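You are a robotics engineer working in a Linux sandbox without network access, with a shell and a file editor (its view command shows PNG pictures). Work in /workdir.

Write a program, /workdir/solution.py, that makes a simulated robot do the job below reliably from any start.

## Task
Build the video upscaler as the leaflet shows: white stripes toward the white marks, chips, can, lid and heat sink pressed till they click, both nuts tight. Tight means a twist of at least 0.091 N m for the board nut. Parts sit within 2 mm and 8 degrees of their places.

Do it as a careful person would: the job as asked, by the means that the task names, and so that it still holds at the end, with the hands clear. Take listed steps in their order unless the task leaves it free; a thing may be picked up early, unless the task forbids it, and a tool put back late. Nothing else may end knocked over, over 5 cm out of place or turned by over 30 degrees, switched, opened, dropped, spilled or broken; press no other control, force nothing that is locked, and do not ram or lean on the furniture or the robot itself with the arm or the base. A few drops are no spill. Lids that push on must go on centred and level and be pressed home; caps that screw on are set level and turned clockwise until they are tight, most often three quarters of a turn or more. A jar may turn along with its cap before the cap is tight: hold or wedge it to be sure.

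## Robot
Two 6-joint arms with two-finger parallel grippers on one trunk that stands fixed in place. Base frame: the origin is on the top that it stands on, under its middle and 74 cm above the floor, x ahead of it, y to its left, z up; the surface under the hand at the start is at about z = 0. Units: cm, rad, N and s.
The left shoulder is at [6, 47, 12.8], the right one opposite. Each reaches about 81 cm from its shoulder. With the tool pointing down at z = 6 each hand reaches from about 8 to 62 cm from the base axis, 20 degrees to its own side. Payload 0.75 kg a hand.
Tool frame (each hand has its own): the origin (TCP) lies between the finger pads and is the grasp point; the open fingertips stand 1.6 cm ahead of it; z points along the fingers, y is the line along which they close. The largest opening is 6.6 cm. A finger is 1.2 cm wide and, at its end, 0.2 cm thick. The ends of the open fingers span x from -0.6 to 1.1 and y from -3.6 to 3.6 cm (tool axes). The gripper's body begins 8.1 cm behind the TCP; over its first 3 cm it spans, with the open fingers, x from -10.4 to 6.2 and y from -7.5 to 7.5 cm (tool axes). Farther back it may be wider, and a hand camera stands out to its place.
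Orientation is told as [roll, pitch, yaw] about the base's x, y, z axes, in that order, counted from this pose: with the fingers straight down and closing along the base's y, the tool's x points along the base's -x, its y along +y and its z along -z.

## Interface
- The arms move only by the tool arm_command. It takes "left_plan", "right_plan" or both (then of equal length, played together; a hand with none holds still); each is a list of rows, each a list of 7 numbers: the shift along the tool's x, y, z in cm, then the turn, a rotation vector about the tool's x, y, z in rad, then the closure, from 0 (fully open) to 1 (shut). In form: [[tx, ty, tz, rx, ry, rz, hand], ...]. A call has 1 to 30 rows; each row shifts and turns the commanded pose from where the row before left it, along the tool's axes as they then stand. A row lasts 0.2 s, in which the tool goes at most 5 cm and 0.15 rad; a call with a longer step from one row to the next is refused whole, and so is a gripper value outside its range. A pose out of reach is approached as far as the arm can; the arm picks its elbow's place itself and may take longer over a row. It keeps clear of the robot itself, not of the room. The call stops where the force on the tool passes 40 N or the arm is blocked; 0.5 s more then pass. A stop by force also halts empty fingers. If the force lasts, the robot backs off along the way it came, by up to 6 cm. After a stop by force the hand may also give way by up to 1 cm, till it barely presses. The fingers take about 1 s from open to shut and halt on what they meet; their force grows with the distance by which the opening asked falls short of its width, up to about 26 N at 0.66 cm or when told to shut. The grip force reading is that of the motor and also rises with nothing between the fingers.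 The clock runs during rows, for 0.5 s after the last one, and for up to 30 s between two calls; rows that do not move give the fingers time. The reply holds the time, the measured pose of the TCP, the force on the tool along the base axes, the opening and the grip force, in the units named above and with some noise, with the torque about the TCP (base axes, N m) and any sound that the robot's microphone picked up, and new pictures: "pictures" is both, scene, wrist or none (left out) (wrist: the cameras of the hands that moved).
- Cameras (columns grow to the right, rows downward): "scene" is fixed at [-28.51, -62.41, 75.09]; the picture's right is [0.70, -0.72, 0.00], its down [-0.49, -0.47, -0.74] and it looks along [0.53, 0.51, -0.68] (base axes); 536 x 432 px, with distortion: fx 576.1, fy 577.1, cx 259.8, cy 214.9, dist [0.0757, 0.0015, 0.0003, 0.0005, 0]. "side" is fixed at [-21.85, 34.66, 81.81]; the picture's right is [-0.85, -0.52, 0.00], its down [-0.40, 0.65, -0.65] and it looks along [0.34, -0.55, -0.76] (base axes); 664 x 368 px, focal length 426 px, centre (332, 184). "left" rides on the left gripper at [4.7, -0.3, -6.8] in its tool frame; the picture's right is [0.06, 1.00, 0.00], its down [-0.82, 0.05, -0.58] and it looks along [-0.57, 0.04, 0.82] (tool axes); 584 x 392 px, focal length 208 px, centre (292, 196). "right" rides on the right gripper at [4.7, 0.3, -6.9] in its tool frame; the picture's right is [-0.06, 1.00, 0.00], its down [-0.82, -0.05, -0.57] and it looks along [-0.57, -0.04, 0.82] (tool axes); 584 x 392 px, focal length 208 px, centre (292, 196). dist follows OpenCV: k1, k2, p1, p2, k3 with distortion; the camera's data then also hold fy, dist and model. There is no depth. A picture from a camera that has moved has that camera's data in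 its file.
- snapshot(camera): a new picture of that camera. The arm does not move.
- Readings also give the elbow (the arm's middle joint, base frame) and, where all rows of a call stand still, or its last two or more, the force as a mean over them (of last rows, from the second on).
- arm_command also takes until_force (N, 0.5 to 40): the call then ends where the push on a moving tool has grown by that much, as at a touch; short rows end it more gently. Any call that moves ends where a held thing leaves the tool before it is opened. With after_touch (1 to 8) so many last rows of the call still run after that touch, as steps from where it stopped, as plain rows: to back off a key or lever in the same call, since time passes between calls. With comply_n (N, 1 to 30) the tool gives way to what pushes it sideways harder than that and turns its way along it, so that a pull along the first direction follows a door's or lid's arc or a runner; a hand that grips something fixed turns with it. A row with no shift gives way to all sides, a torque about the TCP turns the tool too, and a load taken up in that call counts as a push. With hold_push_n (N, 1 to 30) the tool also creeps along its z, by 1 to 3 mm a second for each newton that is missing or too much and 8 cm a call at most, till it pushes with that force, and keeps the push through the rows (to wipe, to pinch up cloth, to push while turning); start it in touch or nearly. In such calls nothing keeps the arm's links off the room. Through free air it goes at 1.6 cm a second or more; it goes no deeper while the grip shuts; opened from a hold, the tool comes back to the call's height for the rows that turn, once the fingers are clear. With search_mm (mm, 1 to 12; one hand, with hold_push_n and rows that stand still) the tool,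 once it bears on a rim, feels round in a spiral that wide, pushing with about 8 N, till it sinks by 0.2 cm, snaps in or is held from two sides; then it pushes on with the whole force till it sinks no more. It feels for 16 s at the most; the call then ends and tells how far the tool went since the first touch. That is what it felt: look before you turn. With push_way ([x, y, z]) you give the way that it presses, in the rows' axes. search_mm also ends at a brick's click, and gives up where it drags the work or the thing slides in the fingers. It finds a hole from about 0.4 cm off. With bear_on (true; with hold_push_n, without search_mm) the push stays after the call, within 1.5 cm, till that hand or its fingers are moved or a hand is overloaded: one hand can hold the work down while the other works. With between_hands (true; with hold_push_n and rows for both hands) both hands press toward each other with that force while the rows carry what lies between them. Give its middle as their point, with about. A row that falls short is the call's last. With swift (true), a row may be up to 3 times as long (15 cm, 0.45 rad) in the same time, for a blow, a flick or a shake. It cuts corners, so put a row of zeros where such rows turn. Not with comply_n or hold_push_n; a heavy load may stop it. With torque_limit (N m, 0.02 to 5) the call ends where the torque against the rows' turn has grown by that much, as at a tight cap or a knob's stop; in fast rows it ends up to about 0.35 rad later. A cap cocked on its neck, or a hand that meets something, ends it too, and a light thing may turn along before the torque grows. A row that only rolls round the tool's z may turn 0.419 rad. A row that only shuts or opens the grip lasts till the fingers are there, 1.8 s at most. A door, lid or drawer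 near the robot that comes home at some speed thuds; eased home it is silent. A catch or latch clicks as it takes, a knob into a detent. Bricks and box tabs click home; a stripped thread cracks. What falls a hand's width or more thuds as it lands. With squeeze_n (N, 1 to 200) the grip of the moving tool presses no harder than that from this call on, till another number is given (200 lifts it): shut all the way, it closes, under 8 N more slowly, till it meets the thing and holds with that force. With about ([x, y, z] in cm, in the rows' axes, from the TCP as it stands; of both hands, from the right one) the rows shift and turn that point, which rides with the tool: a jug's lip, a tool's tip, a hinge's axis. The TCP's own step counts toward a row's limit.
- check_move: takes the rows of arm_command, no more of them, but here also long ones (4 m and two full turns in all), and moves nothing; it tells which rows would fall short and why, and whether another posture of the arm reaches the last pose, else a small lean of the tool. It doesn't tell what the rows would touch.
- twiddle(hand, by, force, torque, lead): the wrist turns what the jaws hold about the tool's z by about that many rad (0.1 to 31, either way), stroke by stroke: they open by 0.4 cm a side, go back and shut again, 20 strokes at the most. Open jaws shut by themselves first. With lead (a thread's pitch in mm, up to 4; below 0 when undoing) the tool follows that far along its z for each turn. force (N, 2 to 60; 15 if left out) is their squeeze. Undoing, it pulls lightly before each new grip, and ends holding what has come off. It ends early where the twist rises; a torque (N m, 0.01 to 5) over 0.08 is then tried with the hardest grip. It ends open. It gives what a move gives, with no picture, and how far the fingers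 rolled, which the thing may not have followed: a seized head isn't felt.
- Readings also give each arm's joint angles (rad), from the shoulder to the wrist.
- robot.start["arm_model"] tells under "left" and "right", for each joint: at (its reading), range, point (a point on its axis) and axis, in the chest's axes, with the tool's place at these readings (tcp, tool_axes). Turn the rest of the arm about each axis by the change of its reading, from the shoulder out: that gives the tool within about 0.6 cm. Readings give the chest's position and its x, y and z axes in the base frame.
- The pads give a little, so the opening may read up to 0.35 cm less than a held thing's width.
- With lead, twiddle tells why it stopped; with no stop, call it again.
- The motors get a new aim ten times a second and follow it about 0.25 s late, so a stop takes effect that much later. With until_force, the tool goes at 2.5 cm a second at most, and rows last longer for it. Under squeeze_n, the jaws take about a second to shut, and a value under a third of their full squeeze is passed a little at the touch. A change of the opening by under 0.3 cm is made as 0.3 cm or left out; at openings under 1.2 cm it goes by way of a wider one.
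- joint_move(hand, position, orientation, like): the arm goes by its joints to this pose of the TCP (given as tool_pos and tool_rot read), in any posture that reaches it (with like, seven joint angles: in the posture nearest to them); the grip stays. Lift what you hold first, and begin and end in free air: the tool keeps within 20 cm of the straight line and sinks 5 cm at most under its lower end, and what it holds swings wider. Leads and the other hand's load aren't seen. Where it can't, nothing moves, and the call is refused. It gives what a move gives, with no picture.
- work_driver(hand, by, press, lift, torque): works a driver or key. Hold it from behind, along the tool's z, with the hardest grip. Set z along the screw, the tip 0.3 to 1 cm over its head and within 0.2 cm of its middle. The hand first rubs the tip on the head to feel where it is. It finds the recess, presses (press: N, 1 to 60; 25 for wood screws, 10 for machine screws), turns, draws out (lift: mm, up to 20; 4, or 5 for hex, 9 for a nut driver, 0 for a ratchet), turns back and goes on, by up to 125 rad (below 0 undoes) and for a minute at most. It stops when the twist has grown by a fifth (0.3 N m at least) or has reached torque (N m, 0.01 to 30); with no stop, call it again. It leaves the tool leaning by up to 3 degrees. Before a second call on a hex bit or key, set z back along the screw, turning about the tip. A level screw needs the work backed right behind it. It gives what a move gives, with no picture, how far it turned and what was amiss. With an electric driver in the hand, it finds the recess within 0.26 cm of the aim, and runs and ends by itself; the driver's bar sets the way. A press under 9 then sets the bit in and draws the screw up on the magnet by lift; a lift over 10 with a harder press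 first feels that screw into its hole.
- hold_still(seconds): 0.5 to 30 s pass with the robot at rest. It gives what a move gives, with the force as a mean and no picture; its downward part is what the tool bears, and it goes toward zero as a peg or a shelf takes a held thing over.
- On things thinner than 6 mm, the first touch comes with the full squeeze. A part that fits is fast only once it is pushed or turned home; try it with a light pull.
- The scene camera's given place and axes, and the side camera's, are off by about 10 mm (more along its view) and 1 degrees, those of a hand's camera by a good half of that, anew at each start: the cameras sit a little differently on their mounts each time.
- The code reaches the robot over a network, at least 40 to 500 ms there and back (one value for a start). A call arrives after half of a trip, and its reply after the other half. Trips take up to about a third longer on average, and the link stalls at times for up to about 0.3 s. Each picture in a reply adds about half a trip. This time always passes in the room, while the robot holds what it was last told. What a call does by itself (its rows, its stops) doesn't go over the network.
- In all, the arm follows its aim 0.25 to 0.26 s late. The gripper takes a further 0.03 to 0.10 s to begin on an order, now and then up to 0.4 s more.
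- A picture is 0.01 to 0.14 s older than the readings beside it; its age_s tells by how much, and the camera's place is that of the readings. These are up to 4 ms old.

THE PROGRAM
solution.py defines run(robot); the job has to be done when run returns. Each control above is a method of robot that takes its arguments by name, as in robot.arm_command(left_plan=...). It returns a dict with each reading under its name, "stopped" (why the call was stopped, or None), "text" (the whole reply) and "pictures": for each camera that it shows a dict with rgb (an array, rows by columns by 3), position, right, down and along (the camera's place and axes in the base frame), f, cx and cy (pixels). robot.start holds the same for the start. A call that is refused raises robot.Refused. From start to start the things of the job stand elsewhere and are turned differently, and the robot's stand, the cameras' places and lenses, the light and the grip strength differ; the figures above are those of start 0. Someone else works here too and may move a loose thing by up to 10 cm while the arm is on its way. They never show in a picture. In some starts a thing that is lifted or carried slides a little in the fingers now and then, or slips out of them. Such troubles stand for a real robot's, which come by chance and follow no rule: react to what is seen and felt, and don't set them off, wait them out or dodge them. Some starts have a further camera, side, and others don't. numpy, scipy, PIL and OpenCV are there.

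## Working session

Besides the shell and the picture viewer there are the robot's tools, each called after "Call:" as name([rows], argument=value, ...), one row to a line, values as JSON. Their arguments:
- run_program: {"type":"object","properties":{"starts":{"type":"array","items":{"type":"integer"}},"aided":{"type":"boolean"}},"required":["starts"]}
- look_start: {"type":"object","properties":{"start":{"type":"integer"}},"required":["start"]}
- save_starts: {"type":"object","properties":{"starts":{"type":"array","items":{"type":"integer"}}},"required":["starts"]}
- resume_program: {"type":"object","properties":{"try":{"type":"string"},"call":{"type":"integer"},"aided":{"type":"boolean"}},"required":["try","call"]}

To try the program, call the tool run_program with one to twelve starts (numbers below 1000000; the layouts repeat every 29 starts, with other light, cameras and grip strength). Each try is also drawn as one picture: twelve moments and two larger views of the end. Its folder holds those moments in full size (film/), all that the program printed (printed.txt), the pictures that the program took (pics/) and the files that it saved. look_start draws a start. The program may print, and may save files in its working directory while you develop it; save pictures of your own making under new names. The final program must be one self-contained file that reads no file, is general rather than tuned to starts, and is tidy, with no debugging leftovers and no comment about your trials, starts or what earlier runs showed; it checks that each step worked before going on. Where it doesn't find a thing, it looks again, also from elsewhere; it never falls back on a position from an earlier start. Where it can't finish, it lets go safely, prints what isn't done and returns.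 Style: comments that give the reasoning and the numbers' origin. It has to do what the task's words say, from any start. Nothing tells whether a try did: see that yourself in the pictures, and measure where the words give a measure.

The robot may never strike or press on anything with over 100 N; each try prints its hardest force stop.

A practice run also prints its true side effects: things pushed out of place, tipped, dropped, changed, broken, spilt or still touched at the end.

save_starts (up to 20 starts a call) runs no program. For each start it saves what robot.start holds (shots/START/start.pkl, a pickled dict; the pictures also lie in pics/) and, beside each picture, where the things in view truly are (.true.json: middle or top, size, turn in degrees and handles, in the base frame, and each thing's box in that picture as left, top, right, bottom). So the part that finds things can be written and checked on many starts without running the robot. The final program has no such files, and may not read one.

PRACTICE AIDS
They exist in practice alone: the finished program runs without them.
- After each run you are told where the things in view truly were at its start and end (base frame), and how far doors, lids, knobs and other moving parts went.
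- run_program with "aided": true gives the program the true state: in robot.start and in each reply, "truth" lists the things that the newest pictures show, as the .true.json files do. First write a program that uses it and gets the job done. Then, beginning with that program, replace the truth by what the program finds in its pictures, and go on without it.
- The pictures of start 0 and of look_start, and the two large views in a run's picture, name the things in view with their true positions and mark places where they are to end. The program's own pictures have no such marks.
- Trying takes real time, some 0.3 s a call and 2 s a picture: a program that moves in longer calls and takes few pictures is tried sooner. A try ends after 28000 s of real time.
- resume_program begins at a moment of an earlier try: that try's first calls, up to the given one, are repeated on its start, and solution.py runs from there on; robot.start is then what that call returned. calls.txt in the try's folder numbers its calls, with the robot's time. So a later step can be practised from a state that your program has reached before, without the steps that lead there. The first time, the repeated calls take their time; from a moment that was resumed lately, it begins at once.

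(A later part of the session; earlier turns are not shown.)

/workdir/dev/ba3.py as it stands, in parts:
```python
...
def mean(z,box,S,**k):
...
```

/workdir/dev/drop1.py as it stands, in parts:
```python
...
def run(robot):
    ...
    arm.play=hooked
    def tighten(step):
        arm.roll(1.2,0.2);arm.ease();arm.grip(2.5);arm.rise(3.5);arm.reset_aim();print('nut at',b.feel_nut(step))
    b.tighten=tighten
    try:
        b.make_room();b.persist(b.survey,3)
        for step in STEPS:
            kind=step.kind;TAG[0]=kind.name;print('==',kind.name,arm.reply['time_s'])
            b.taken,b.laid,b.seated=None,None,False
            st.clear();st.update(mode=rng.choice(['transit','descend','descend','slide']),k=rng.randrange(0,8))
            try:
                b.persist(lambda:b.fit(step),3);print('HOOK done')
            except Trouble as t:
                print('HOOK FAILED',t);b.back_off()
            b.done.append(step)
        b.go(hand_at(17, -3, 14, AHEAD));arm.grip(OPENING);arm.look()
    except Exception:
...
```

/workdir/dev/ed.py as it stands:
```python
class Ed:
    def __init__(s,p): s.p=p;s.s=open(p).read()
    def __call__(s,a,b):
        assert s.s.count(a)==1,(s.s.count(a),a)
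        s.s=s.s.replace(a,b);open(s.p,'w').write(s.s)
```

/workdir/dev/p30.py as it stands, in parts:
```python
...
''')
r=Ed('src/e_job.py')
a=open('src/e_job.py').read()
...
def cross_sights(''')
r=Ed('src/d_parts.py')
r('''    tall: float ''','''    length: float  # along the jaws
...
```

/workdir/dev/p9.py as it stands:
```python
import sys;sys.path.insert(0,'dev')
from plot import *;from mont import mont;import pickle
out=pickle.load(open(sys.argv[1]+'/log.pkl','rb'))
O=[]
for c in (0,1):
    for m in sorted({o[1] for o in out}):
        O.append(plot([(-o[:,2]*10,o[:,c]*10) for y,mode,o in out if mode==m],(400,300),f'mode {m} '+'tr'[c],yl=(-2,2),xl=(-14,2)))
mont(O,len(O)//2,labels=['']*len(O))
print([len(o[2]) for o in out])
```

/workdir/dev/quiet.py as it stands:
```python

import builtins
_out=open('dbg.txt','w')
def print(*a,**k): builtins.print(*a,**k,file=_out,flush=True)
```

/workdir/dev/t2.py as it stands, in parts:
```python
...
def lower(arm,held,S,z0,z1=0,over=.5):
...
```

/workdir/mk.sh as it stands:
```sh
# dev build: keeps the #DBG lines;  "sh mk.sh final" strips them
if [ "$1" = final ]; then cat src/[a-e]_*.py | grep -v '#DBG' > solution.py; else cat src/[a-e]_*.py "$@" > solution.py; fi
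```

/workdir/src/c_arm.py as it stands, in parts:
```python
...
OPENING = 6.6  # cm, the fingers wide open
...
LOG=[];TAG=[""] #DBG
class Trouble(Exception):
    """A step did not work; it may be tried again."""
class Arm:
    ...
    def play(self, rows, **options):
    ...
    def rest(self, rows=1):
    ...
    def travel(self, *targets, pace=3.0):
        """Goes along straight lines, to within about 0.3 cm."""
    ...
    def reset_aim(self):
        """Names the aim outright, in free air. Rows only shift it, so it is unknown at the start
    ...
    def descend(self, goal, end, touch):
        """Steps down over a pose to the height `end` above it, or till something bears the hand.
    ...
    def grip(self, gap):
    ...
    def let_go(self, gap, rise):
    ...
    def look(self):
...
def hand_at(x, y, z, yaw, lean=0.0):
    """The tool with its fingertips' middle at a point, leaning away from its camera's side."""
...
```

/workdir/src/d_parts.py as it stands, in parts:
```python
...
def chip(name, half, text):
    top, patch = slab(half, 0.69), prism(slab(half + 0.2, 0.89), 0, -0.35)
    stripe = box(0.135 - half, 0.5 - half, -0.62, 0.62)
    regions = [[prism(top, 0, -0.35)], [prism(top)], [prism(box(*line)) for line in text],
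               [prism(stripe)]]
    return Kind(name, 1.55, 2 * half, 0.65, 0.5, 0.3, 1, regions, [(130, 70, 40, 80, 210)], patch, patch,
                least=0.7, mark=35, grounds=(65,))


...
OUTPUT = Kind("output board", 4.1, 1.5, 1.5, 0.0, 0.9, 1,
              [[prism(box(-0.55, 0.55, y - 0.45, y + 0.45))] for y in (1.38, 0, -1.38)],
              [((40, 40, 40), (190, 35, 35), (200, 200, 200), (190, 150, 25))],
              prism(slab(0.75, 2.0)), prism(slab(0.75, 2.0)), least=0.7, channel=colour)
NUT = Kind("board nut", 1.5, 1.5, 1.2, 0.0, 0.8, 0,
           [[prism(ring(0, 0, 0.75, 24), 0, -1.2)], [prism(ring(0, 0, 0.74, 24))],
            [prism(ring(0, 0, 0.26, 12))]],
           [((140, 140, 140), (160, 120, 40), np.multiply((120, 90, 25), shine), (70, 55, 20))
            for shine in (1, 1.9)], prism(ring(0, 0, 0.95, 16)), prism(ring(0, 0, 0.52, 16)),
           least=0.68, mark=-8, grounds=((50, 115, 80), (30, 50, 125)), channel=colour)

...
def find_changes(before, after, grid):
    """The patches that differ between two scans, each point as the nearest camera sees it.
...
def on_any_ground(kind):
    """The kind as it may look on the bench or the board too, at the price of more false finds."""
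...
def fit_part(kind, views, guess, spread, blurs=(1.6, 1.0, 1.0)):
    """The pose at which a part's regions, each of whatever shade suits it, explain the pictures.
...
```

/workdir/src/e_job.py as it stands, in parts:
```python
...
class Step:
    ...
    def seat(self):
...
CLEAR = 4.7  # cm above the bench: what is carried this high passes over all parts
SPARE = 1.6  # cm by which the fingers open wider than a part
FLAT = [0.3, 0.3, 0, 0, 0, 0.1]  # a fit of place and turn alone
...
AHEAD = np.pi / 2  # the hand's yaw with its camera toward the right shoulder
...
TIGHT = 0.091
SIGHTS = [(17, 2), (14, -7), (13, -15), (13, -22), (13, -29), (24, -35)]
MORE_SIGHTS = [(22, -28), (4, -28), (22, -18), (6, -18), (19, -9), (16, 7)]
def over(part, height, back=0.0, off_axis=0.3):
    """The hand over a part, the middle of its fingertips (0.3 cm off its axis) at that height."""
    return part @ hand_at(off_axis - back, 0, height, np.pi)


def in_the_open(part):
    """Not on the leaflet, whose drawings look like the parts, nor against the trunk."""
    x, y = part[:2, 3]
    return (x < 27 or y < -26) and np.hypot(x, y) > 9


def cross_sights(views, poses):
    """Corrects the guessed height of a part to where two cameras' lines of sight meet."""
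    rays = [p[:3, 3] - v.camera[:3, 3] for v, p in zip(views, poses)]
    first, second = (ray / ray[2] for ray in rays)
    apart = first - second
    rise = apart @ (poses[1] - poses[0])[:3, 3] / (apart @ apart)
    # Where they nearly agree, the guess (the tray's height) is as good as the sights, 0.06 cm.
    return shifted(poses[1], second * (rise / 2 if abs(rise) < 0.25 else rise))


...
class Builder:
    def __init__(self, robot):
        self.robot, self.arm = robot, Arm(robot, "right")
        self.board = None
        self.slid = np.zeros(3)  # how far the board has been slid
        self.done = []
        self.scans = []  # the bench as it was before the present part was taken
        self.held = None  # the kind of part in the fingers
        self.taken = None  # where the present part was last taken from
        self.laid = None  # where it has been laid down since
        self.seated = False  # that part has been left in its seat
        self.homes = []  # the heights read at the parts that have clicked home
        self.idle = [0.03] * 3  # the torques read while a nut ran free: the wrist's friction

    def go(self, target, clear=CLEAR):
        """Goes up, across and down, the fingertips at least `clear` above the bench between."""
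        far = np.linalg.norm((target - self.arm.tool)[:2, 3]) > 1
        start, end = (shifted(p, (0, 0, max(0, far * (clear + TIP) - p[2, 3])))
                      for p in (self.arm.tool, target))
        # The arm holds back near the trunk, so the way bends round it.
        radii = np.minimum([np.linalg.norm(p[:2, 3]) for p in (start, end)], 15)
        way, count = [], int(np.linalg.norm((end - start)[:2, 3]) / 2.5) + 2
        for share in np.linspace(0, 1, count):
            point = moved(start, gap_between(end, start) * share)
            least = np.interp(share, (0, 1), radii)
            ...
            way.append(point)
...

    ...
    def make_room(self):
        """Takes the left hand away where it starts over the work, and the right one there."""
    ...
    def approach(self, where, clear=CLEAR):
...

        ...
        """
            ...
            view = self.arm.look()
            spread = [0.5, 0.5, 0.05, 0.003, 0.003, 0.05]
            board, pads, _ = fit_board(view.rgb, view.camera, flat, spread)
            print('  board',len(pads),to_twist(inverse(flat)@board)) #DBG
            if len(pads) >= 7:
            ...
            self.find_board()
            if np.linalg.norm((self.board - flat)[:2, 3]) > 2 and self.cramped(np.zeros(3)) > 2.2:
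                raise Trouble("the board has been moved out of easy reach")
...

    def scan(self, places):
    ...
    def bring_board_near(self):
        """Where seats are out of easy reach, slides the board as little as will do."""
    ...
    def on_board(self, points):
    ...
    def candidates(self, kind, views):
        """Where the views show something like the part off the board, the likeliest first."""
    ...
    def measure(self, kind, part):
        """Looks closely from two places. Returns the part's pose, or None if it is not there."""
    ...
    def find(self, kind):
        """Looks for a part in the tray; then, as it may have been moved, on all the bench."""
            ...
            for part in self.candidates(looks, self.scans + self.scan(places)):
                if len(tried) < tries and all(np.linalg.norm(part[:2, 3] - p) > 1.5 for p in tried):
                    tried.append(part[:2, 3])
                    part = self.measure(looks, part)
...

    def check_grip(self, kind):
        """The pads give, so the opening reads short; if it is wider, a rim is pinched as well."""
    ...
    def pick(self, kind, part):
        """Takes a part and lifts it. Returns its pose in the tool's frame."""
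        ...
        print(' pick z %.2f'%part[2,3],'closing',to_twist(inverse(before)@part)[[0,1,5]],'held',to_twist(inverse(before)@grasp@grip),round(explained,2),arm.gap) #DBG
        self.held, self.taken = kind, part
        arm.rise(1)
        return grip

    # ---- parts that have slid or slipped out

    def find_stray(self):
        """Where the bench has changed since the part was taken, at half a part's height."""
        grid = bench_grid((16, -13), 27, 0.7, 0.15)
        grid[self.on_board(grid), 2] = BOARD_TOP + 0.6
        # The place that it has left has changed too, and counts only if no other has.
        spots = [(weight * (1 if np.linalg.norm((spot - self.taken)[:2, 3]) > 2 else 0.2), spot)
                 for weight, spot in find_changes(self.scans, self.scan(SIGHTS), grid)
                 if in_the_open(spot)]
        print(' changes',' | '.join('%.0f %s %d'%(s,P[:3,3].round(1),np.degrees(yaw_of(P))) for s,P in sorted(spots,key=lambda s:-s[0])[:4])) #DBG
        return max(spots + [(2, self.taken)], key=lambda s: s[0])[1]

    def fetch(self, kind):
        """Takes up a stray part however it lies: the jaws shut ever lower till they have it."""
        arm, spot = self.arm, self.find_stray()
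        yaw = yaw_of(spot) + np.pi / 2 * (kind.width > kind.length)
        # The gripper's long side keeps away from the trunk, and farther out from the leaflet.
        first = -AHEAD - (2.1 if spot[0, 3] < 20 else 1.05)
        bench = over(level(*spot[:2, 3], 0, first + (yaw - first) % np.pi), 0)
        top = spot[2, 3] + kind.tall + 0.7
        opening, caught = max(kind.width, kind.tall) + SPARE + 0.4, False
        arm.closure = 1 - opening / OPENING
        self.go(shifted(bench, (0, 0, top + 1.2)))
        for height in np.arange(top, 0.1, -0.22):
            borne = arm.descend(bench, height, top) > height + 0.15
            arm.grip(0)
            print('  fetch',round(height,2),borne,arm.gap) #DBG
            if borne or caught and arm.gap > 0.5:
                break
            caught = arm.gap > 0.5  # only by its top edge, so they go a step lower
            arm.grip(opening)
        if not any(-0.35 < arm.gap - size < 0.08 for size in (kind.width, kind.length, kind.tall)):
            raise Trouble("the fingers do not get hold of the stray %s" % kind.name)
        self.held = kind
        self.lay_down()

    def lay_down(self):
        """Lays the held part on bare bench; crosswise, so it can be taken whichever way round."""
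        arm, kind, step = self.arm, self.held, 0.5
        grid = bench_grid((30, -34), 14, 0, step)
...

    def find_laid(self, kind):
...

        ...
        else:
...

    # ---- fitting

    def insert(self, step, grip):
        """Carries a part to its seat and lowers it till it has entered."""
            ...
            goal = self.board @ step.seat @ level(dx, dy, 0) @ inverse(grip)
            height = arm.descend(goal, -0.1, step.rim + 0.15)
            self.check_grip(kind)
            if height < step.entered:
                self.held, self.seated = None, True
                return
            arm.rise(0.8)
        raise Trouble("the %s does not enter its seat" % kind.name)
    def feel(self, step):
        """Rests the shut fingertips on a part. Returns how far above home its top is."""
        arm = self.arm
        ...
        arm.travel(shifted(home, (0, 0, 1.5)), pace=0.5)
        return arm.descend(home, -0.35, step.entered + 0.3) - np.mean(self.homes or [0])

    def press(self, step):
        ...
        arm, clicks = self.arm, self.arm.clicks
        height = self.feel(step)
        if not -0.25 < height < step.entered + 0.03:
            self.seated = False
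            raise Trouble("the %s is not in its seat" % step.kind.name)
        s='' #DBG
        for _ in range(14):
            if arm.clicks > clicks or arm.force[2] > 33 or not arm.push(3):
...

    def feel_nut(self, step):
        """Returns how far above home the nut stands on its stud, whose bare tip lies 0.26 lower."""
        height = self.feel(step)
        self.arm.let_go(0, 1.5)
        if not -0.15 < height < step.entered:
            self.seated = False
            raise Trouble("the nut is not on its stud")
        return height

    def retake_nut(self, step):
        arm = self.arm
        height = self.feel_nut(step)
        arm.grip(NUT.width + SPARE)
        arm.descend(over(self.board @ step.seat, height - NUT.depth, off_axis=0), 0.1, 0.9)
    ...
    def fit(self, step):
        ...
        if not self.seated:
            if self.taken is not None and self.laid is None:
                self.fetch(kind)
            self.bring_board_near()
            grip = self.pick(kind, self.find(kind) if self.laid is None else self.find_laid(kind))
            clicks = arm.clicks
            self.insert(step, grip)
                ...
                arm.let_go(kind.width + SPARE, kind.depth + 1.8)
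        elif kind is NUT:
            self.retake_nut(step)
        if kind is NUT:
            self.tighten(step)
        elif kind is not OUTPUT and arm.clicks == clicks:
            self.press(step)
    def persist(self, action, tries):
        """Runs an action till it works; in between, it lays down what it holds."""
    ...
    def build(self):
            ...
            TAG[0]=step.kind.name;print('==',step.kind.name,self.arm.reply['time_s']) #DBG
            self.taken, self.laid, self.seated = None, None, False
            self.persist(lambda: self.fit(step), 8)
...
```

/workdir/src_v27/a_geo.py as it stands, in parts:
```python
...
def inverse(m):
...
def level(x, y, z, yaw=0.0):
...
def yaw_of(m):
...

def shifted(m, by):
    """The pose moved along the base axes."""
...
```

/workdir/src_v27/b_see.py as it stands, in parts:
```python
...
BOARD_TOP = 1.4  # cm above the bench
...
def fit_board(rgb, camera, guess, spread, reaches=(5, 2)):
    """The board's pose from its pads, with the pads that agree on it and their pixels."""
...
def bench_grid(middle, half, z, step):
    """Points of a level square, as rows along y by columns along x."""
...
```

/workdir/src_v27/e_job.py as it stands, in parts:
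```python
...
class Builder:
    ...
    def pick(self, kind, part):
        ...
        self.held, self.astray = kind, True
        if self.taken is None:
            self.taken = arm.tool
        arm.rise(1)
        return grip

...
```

View /workdir/m.png

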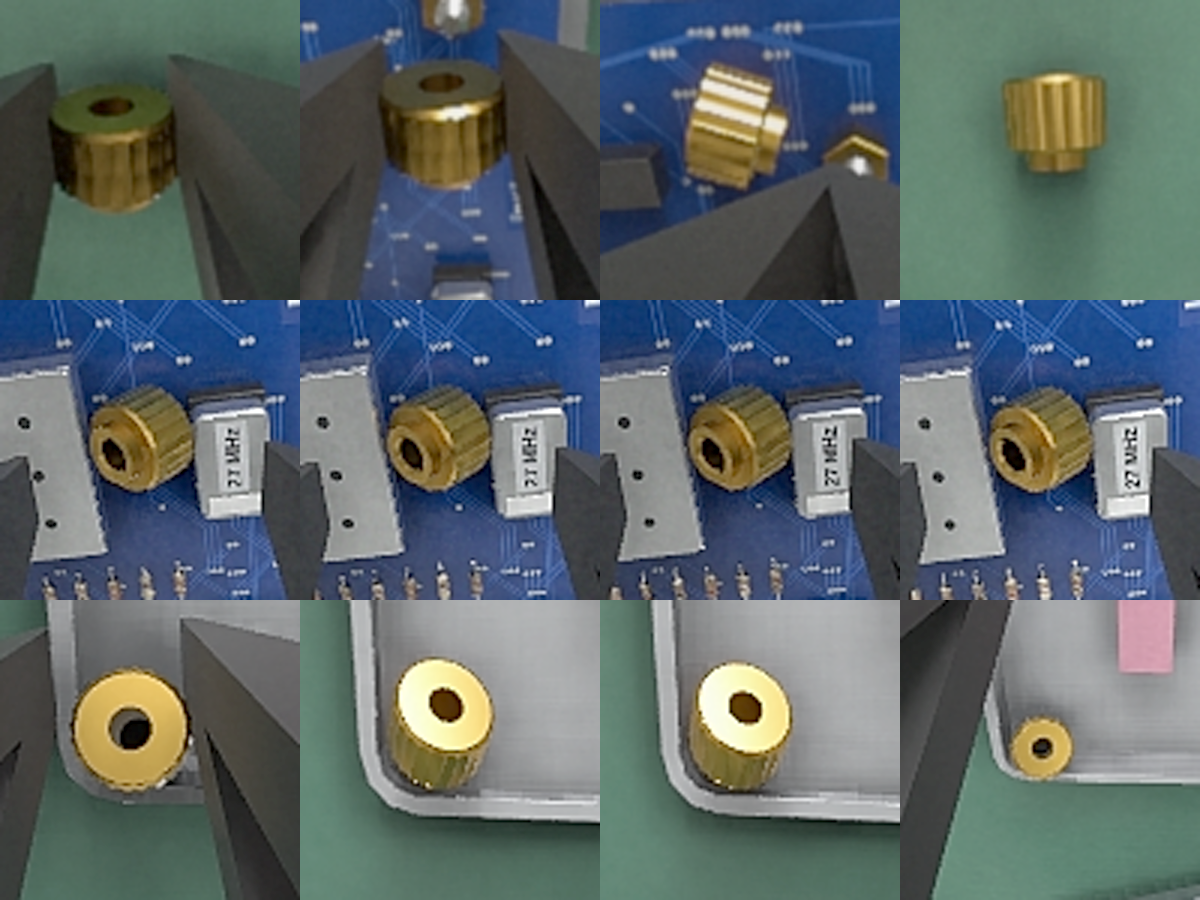

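```bash
cd /workdir && cat > dev/pad1.py <<'E'

def run(robot):
    np.set_printoptions(precision=3,suppress=True,linewidth=200)
    b=Builder(robot);arm=b.arm
    try:
        b.make_room();b.persist(b.survey,3)
        part=b.find(NUT)
        for off in (0,-.15,-.3,.5,.7,-.42,.85,-.55,1.0,-.7):
            grasp=over(part,-NUT.depth,off_axis=off)
            arm.travel(shifted(grasp,(0,0,1.4)),pace=1)
            arm.descend(grasp,0,.95)
            x0=(inverse(arm.tool)@part)[0,3]
            arm.grip(0);arm.play(arm.rest(5));g=arm.gap
            v=arm.look()
            p,_=fit_part(NUT,[v],part,FLAT)
            print('PAD',off,round(x0,2),g,(inverse(arm.tool)@p)[:3,3],round(fit_part.ex,2))
            arm.let_go(3.1,2)
            q=b.measure(NUT,part)
            part=b.find(NUT) if q is None else q
    except Exception:
        import traceback;print(traceback.format_exc())
    import pickle;pickle.dump((LOG,b.board,None,arm.offsets,arm.mount),open('log.pkl','wb'))
E
sh mk.sh dev/quiet.py dev/pad1.py
```

```text
(no output)
```

Call:
run_program(starts=[118], aided=true)

```text
start 118: the program ran to its end; ended at 330 s after 261 calls; force stops 0; side effects: none; picture: runs/031_start118/film.png
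truly, at the start (base frame, cm): upscaler board middle [18.4, -0.2, 1.7], turned -75.0 degrees; output board middle [10.6, -31.2, 1.1], turned -90.0 degrees; long scaler chip middle [19.6, -20.0, 1.2], turned -90.0 degrees; frame store chip middle [15.0, -19.0, 1.2], turned -90.0 degrees; frame store chip middle [10.4, -19.0, 1.2], turned -90.0 degrees; clock can middle [6.0, -18.8, 1.3], turned -90.0 degrees; shield lid middle [6.8, -24.8, 0.8], turned -90.0 degrees; heat sink middle [12.4, -24.8, 1.5], turned -90.0 degrees; board nut middle [19.8, -27.0, 1.0], turned -90.0 degrees; board nut middle [19.8, -32.2, 1.0], turned -90.0 degrees; chip tray middle [13.0, -25.0, 0.7], turned -90.0 degrees
truly, at the end (base frame, cm): upscaler board middle [18.4, -0.2, 1.7], turned -75.0 degrees; output board middle [10.6, -31.2, 1.1], turned -90.0 degrees; long scaler chip middle [19.6, -20.0, 1.2], turned -90.0 degrees; frame store chip middle [15.0, -19.0, 1.2], turned -90.0 degrees; frame store chip middle [10.4, -19.0, 1.2], turned -90.0 degrees; clock can middle [6.0, -18.8, 1.3], turned -90.0 degrees; shield lid middle [6.8, -24.8, 0.8], turned -90.0 degrees; heat sink middle [12.4, -24.8, 1.5], turned -90.0 degrees; board nut middle [19.4, -26.4, 1.0], turned -91.0 degrees; board nut middle [17.9, -29.8, 1.0], turned -90.0 degrees; chip tray middle [13.0, -25.0, 0.7], turned -90.0 degrees; leaflet middle [39.7, -2.8, 13.3], turned -90.0 degrees
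```

```bash
cd /workdir && grep -E 'PAD|Trouble|Error' runs/031*/dbg.txt
```

```text
PAD 0 0.02 1.37 [-0.007 -0.009  0.711] 0.8
PAD -0.15 0.13 1.41 [ 0.153 -0.013  0.702] 0.71
PAD -0.3 0.28 1.41 [ 0.241 -0.008  0.615] 0.62
PAD 0.5 -0.47 1.37 [-0.518 -0.007  0.703] 0.92
PAD 0.7 -0.64 1.33 [-0.717 -0.006  0.751] 0.93
PAD -0.42 0.4 1.41 [ 0.405 -0.008  0.774] 0.46
PAD 0.85 -0.89 0.0 [-0.916 -0.081  0.704] 0.91
PAD -0.55 0.54 1.41 [0.552 0.002 0.723] 0.39
PAD 1.0 -1.02 0.0 [-1.084 -0.023  0.679] 0.91
PAD -0.7 0.71 1.37 [ 0.78  -0.     0.727] 0.26
```

```bash
cd /workdir && grep -n -E 'off_axis|def over|TIP_|0\.3, 0' dev/src_022/*.py src_v24/*.py | head -20; grep -n -i -E 'pad|tip' dev/p9.py dev/p28.py dev/base.py | head -20
```

```text
dev/src_022/e_job.py:23:FLAT = [0.3, 0.3, 0, 0, 0, 0.1]  # a fit of place and turn alone
dev/src_022/e_job.py:27:def over(part, height, back=0.0, off_axis=0.3):
dev/src_022/e_job.py:29:    return part @ hand_at(off_axis - back, 0, height, np.pi)
dev/src_022/e_job.py:58:            left.play(left.rows(left.chain.forward(left.q + [0, -0.3, 0.2, 0, 0, 0])))
dev/src_022/e_job.py:80:                                     (4, -8, 12, 0, 0.35), (-2, -9, 6, -0.3, 0), (3, -1, 9, 0.7, -0.3)):
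dev/src_022/e_job.py:214:        grasp = over(part, -kind.depth, off_axis=0.3 if kind.symmetry else 0.0)
dev/src_022/e_job.py:237:            now, explained = fit_part(kind, [view], arm.tool @ held, [0.3, 0.05, 0, 0, 0, 0.03])
src_v24/e_job.py:27:FLAT = [0.3, 0.3, 0, 0, 0, 0.1]  # a fit of place and turn alone
src_v24/e_job.py:28:IN_HAND = [0.3, 0.05, 0, 0, 0, 0.003]  # between the fingers, it is free only along them
src_v24/e_job.py:36:def over(part, height, back=0.0, off_axis=0.3):
src_v24/e_job.py:38:    return part @ hand_at(off_axis - back, 0, height, np.pi)
src_v24/e_job.py:104:            left.play(left.rows(left.chain.forward(left.q + [0, -0.3, 0.2, 0, 0, 0])))
src_v24/e_job.py:129:                                     (-2, -9, 6, -0.3, 0), (3, -1, 9, 0.7, -0.3)):
src_v24/e_job.py:302:        grasp = over(part, -kind.depth, off_axis=0.3 if kind.symmetry else 0.0)
dev/p28.py:4:r('''        top = max(far * (clear + TIP), target[2, 3])
dev/p28.py:6:''','''        start, end = (shifted(p, (0, 0, max(0, far * (clear + TIP) - p[2, 3])))
dev/p28.py:9:r('''        """The pads give, so the opening reads up to 0.35 cm short."""
dev/p28.py:11:''','''        """The pads give, so the opening reads short; if it is wider, a rim is pinched as well."""
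dev/p28.py:59:        # Fingertips that rub on the output board, 0.4 cm lower, would add to the twist.
```

```bash
cd /workdir && cat > dev/p31.py <<'E'
import sys;sys.path.insert(0,'dev')
from ed import Ed
r=Ed('src/e_job.py')
r('''    """The hand over a part, the middle of its fingertips (0.3 cm off its axis) at that height."""''',
'''    """The hand over a part, its fingertips at that height.

    It stands a little toward its camera's side, so that the fingers hide less of the part.
    """''')
r('''nor against the trunk."""
    x, y = part[:2, 3]
    return (x < 27 or y < -26) and np.hypot(x, y) > 9''','''nor at or behind the trunk."""
    x, y = part[:2, 3]
    return (x < 27 or y < -26) and x > -3 and np.hypot(x, y) > 9''')
r('''        self.scans = []  # the bench as it was before the present part was taken
        self.held = None  # the kind of part in the fingers
        self.taken = None  # where the present part was last taken from
        self.laid = None  # where it has been laid down since
        self.seated = False  # that part has been left in its seat
''','''        self.scans = []  # the bench as it was before the present part was taken
        self.taken = None  # where they show that part; None as long as it lies ready
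        self.held = None  # the kind of part in the fingers
        self.grasp = None  # where the hand can lay that part down again
        self.seated = False  # the present part may be in its seat
''')
r('''        self.held, self.taken = kind, part
        arm.rise(1)
''','''        self.held, self.grasp = kind, arm.tool
        if self.taken is None:
            self.taken = part
        arm.rise(1)
''')
s=open('src/e_job.py').read()
a=s.index('    # ---- parts that have slid or slipped out');b=s.index('    # ---- fitting')
s=s[:a]+'''    # ---- parts that have slid or slipped out

    def find_stray(self, before):
        """Where the bench has changed since an earlier scan, at half a part's height."""
        grid = bench_grid((16, -13), 27, 0.7, 0.15)
        grid[self.on_board(grid), 2] = BOARD_TOP + 0.6
        # The place that the part has left has changed too, and counts only if no other has.
        spots = [(weight * (1 if apart(spot, self.taken) > 2 else 0.2), spot)
                 for weight, spot in find_changes(before, self.scans, grid) if in_the_open(spot)]
        print(' changes',' | '.join('%.0f %s %d'%(s,P[:3,3].round(1),np.degrees(yaw_of(P))) for s,P in sorted(spots,key=lambda s:-s[0])[:4])) #DBG
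        return max(spots + [(2, self.taken)], key=lambda s: s[0])[1]

    def fetch(self, kind, spot):
        """Takes up a stray part however it lies: the jaws shut ever lower till they have it."""
        arm = self.arm
        yaw = yaw_of(spot) + np.pi / 2 * (kind.width > kind.length)
        # The gripper's long side keeps away from the trunk, and farther out from the leaflet.
        first = -AHEAD - (2.1 if spot[0, 3] < 20 else 1.05)
        bench = over(level(*spot[:2, 3], 0, first + (yaw - first) % np.pi), 0, off_axis=0)
        top = spot[2, 3] + kind.tall + 0.7
        opening, caught = max(kind.width, kind.tall) + SPARE + 0.4, False
        arm.closure = 1 - opening / OPENING
        self.go(shifted(bench, (0, 0, top + 1.2)))
        for height in np.arange(top, 0.1, -0.22):
            borne = arm.descend(bench, height, top) > height + 0.15
            arm.grip(0)
            print('  fetch',round(height,2),borne,arm.gap) #DBG
            if borne or caught and arm.gap > 0.5:
                break
            caught = arm.gap > 0.5  # only by its top edge, so they go a step lower
            arm.grip(opening)
        if not any(-0.35 < arm.gap - size < 0.08 for size in (kind.width, kind.length, kind.tall)):
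            raise Trouble("the fingers do not get hold of the stray %s" % kind.name)
        # If they have hold of something fitted, the board comes along and its pads stay put.
        pads = []
        for rise in (0, 1.2):
            arm.rise(rise)
            view = arm.look()
            pads.append(len(fit_board(view.rgb, view.camera, self.board, ON_BENCH)[1]))
        print('  pads',pads) #DBG
        if pads[1] < pads[0] / 2 - 3:
            arm.rise(-1.2)
            raise Trouble("the board comes along with the %s" % kind.name)
        self.held, self.grasp = kind, hand_at(*SPARE_PLACE, 0.1, 0)

    def lay_down(self):
        arm, kind, self.held = self.arm, self.held, None
        self.go(shifted(self.grasp, (0, 0, kind.tall + 1.2)), CLEAR + kind.tall)
        arm.descend(self.grasp, 0, kind.tall + 1)
        arm.let_go(arm.gap + SPARE, 3)

    def retrieve(self, kind):
        """Finds a part that has slipped out. Returns its pose once it can be taken properly."""
        before, self.scans = self.scans, self.scan(SIGHTS)
        self.taken, looks = self.find_stray(before), on_any_ground(kind)
        near = [part for part in self.candidates(looks, self.scans) if apart(part, self.taken) < 3]
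        part = self.measure(looks, near[0]) if near else None
        if part is None:
            # It lies askew, on the board or the wrong way round. Laid crosswise on the bare
            # bench, it can be taken whichever way its stripe points.
            self.fetch(kind, self.taken)
            yaw = np.pi if abs(self.arm.gap - kind.width) < 0.35 else -AHEAD
            self.lay_down()
            part = self.measure(looks, level(*SPARE_PLACE, kind.tall, yaw))
        if part is None:
            raise Trouble("the %s does not lie right side up" % kind.name)
        return part

    def back_off(self):
        """Lays down what the fingers still hold, and gets clear."""
        arm = self.arm
        arm.play(arm.rest(1))
        if self.held and arm.gap > 0.5:
            self.seated = False
            self.lay_down()
            self.taken = None
        else:
            self.held = None
            arm.let_go(arm.gap + SPARE, 3)
        arm.reset_aim()
        self.go(hand_at(*SIGHTS[1], 13, AHEAD))

'''+s[b:]
open('src/e_job.py','w').write(s)
r=Ed('src/e_job.py')
r('''            spread = [0.5, 0.5, 0.05, 0.003, 0.003, 0.05]
            board, pads, _ = fit_board(view.rgb, view.camera, flat, spread)
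''','''            board, pads, _ = fit_board(view.rgb, view.camera, flat, ON_BENCH)
''')
r('''IN_HAND =''','''ON_BENCH = [0.5, 0.5, 0.05, 0.003, 0.003, 0.05]  # the board is known to lie level
IN_HAND =''')
r('''SIGHTS = [(17, 2),''','''SPARE_PLACE = (31, -35)  # bare bench beside the tray, clear of the leaflet
SIGHTS = [(17, 2),''')
r('''            height = arm.descend(goal, -0.1, step.rim + 0.15)
            self.check_grip(kind)
            if height < step.entered:
                self.held, self.seated = None, True
                return
''','''            self.seated = True  # should it slip out from here on
            height = arm.descend(goal, -0.1, step.rim + 0.15)
            self.check_grip(kind)
            if height < step.entered:
                self.held = None
                return
''')
r('''            if self.taken is not None and self.laid is None:
                self.fetch(kind)
            self.bring_board_near()
            grip = self.pick(kind, self.find(kind) if self.laid is None else self.find_laid(kind))
''','''            if self.taken is None:
                self.bring_board_near()
            grip = self.pick(kind, self.find(kind) if self.taken is None else self.retrieve(kind))
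''')
r('''        elif kind is NUT:
            self.retake_nut(step)
''','''        elif kind is NUT:
            self.retake_nut(step)
        elif kind is OUTPUT:
            self.feel(step)
''')
r('''        """Rests the shut fingertips on a part. Returns how far above home its top is."""''',
'''        """Rests the shut fingertips on a part in its seat. Returns how far above home it is."""''')
r('''        return arm.descend(home, -0.35, step.entered + 0.3) - np.mean(self.homes or [0])
''','''        height = arm.descend(home, -0.35, step.entered + 0.3) - np.mean(self.homes or [0])
        print('  feel',round(height,2)) #DBG
        # An empty seat lies lower: the highest, a nut's bare stud, by 0.26 cm.
        if not -0.17 < height < step.entered + 0.03:
            self.seated = False
            raise Trouble("the %s is not in its seat" % step.kind.name)
        return height
''')
r('''        height = self.feel(step)
        if not -0.25 < height < step.entered + 0.03:
            self.seated = False
            raise Trouble("the %s is not in its seat" % step.kind.name)
        s='' #DBG
''','''        self.feel(step)
        s='' #DBG
''')
r('''    def feel_nut(self, step):
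        """Returns how far above home the nut stands on its stud, whose bare tip lies 0.26 lower."""
        height = self.feel(step)
        self.arm.let_go(0, 1.5)
        if not -0.15 < height < step.entered:
            self.seated = False
            raise Trouble("the nut is not on its stud")
        return height
''','''    def feel_and_leave(self, step):
        height = self.feel(step)
        self.arm.let_go(0, 1.5)
        return height
''')
r('''        height = self.feel_nut(step)
        arm.grip(NUT''','''        height = self.feel_and_leave(step)
        arm.grip(NUT''')
r('''        height = self.feel_nut(step)
        print''','''        height = self.feel_and_leave(step)
        print''')
r('''            self.feel(step)
        if kind is NUT''','''            self.feel_and_leave(step)
        if kind is NUT''')
r('''self.taken, self.laid, self.seated = None, None, False''','''self.taken, self.seated = None, False''')
r('''        far = np.linalg.norm((target - self.arm.tool)[:2, 3]) > 1''','''        far = apart(target, self.arm.tool) > 1''')
r('''int(np.linalg.norm((end - start)[:2, 3]) / 2.5)''','''int(apart(end, start) / 2.5)''')
r('''np.linalg.norm((self.board - flat)[:2, 3]) > 2''','''apart(self.board, flat) > 2''')
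r('''                if len(tried) < tries and all(np.linalg.norm(part[:2, 3] - p) > 1.5 for p in tried):
                    tried.append(part[:2, 3])''','''                if len(tried) < tries and all(apart(part, other) > 1.5 for other in tried):
                    tried.append(part)''')
r('''    apart = first - second
    rise = apart @ (poses[1] - poses[0])[:3, 3] / (apart @ apart)''','''    parting = first - second
    rise = parting @ (poses[1] - poses[0])[:3, 3] / (parting @ parting)''')
r=Ed('src/a_geo.py')
r('''def shifted(m, by):''','''def apart(a, b):
    """How far apart two poses are, seen from above."""
    return np.linalg.norm(a[:2, 3] - b[:2, 3])


def shifted(m, by):''')
r=Ed('src/d_parts.py')
r('least=0.7, mark=35,','least=0.7, mark=80,')
r('least=0.68, mark=-8,','least=0.68, mark=-16,')
E
python3 dev/p31.py && sed -i 's/b.taken,b.laid,b.seated=None,None,False/b.taken,b.seated=None,False/; s/b.feel_nut/b.feel_and_leave/' dev/drop1.py && sh mk.sh dev/quiet.py && python3 -c "import solution"
cat runs/02[57]*/dbg.txt | awk '/^==/{k=$2} /recog/{a=b;b=c;c=$2" "$3" "$4} /^ pick/{print k,a,b}' | python3 -c "
import sys,collections,numpy as np
D=collections.defaultdict(list)
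for l in sys.stdin:
    a=l.split();D[a[0]].append([float(x) for x in a[1:]])
for k,v in D.items(): print(k,len(v),*[np.percentile(np.array(v)[:,i],[0,50,100]).round(2) for i in (0,1,4)])"; python3 dev/h1.py 027 | tail -20
```

```text
long 25 [0.79 0.89 0.92] [168. 215. 228.] [144. 194. 233.]
frame 52 [0.87 0.91 0.94] [151.  203.5 227. ] [121. 173. 231.]
clock 27 [0.7  0.82 0.87] [-119.  -78.  -55.] [-128.  -79.  -54.]
shield 24 [0.6 0.7 0.8] [-175.  -90.  -55.] [-110.   -67.5  -40. ]
heat 25 [0.94 0.97 0.98] [-113.  -52.   23.] [-52. -29. -19.]
output 24 [0.94 0.96 0.98] [ 73.  90. 125.] [ 61.   81.5 118. ]
board 57 [0.58 0.89 0.95] [-189.  -71.  -38.] [-171.  -39.  -23.]
  117: z1.65 held(-0.044 0.032) TROUBLE [0,0 -..-4|3] z1.66 held(0.053 0.07) [-1,-2 44..44|14] [0,2 2..2|13]
  117: z1.66 held(-0.261 0.012) TROUBLE TROUBLE TROUBLE TROUBLE TROUBLE TROUBLE
  118: z1.65 held(0.029 0.027) [3,-2 51..51|14] [-1,-2 1..1|10]
  118: z1.65 held(0.045 0.088) [-1,-1 49..49|14] [1,0 0..0|13]
  120: z1.61 held(-0.044 0.066) [-1,-1 53..53|14] [2,2 8..8|16]
  120: z1.59 held(-0.054 0.061) [2,-2 56..55|16] [4,-2 12..12|15]
  121: z1.63 held(-0.014 0.189) [1,-15 52..52|10] [-2,3 0..-1|11]
  121: z1.64 held(-0. -0.028) TROUBLE [3,4 8..8|14] [1,3 -..4|3] z1.59 held(-0.009 0.081) TROUBLE [-7,6 0..-5|18] [5,-5 -..-18|2] z1.58 held(-0.087 0.271) [1,-3 53..53|11] TROUBLE [1,-5 3..3|1
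  122: z1.59 held(-0.143 0.074) [-4,1 51..51|14] [1,2 -1..-1|13]
  122: z1.62 held(-0.154 0.084) [-1,1 57..56|16] [4,-1 4..4|15]
  123: z1.61 held(0.015 0.044) [1,-11 58..57|12] [-3,1 -5..-5|15]
  123: z1.61 held(-0.032 0.07) [2,-7 50..50|13] [-5,1 1..-1|16]
  124: z1.60 held(0.04 0.167) [-1,3 50..49|13] [0,3 -1..-1|11]
  124: z1.62 held(-0.036 0.117) [2,-3 58..57|13] [-4,5 2..2|12]
  125: z1.58 held(-0.15 0.1) [0,-2 47..46|13] [-4,-12 2..2|9]
  125: z1.59 held(-0.151 0.165) [1,6 50..50|15] [4,-2 2..2|14] [-4,-9 -..-6|1]
  126: z1.56 held(-0.065 0.076) [-1,4 48..48|14] [-6,6 9..9|12]
  126: z1.57 held(0. -0.008) [-2,-1 50..50|15] [0,-2 5..5|14]
  127: z1.61 held(-0.055 0.001) [15,4 53..52|13] [-1,1 7..7|5]
  127: z1.56 held(-0.037 0.092) [7,-3 53..53|13] [2,3 8..8|10] [5,3 -..-5|1]
```

```bash
cd /workdir && cat > dev/p32.py <<'E'
import sys;sys.path.insert(0,'dev')
from ed import Ed
r=Ed('src/e_job.py')
r('''        self.held, self.grasp = kind, hand_at(*SPARE_PLACE, 0.1, 0)
''','''        self.held, self.grasp = kind, hand_at(*SPARE_PLACE, 0.1, 0)
        self.go(hand_at(*spot[:2, 3], CLEAR + kind.tall, AHEAD))  # the wrist has no short way round
''')
r('''        arm, kind, self.held = self.arm, self.held, None
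''','''        arm, kind = self.arm, self.held
''')
r('''        arm.descend(self.grasp, 0, kind.tall + 1)
''','''        arm.descend(self.grasp, 0, kind.tall + 1)
        self.held = None
''')
r('SPARE_PLACE = (31, -35)','SPARE_PLACE = (31, -38)')
E
python3 dev/p32.py && sh mk.sh dev/quiet.py && python3 -c "import solution"
```

```text
(no output)
```

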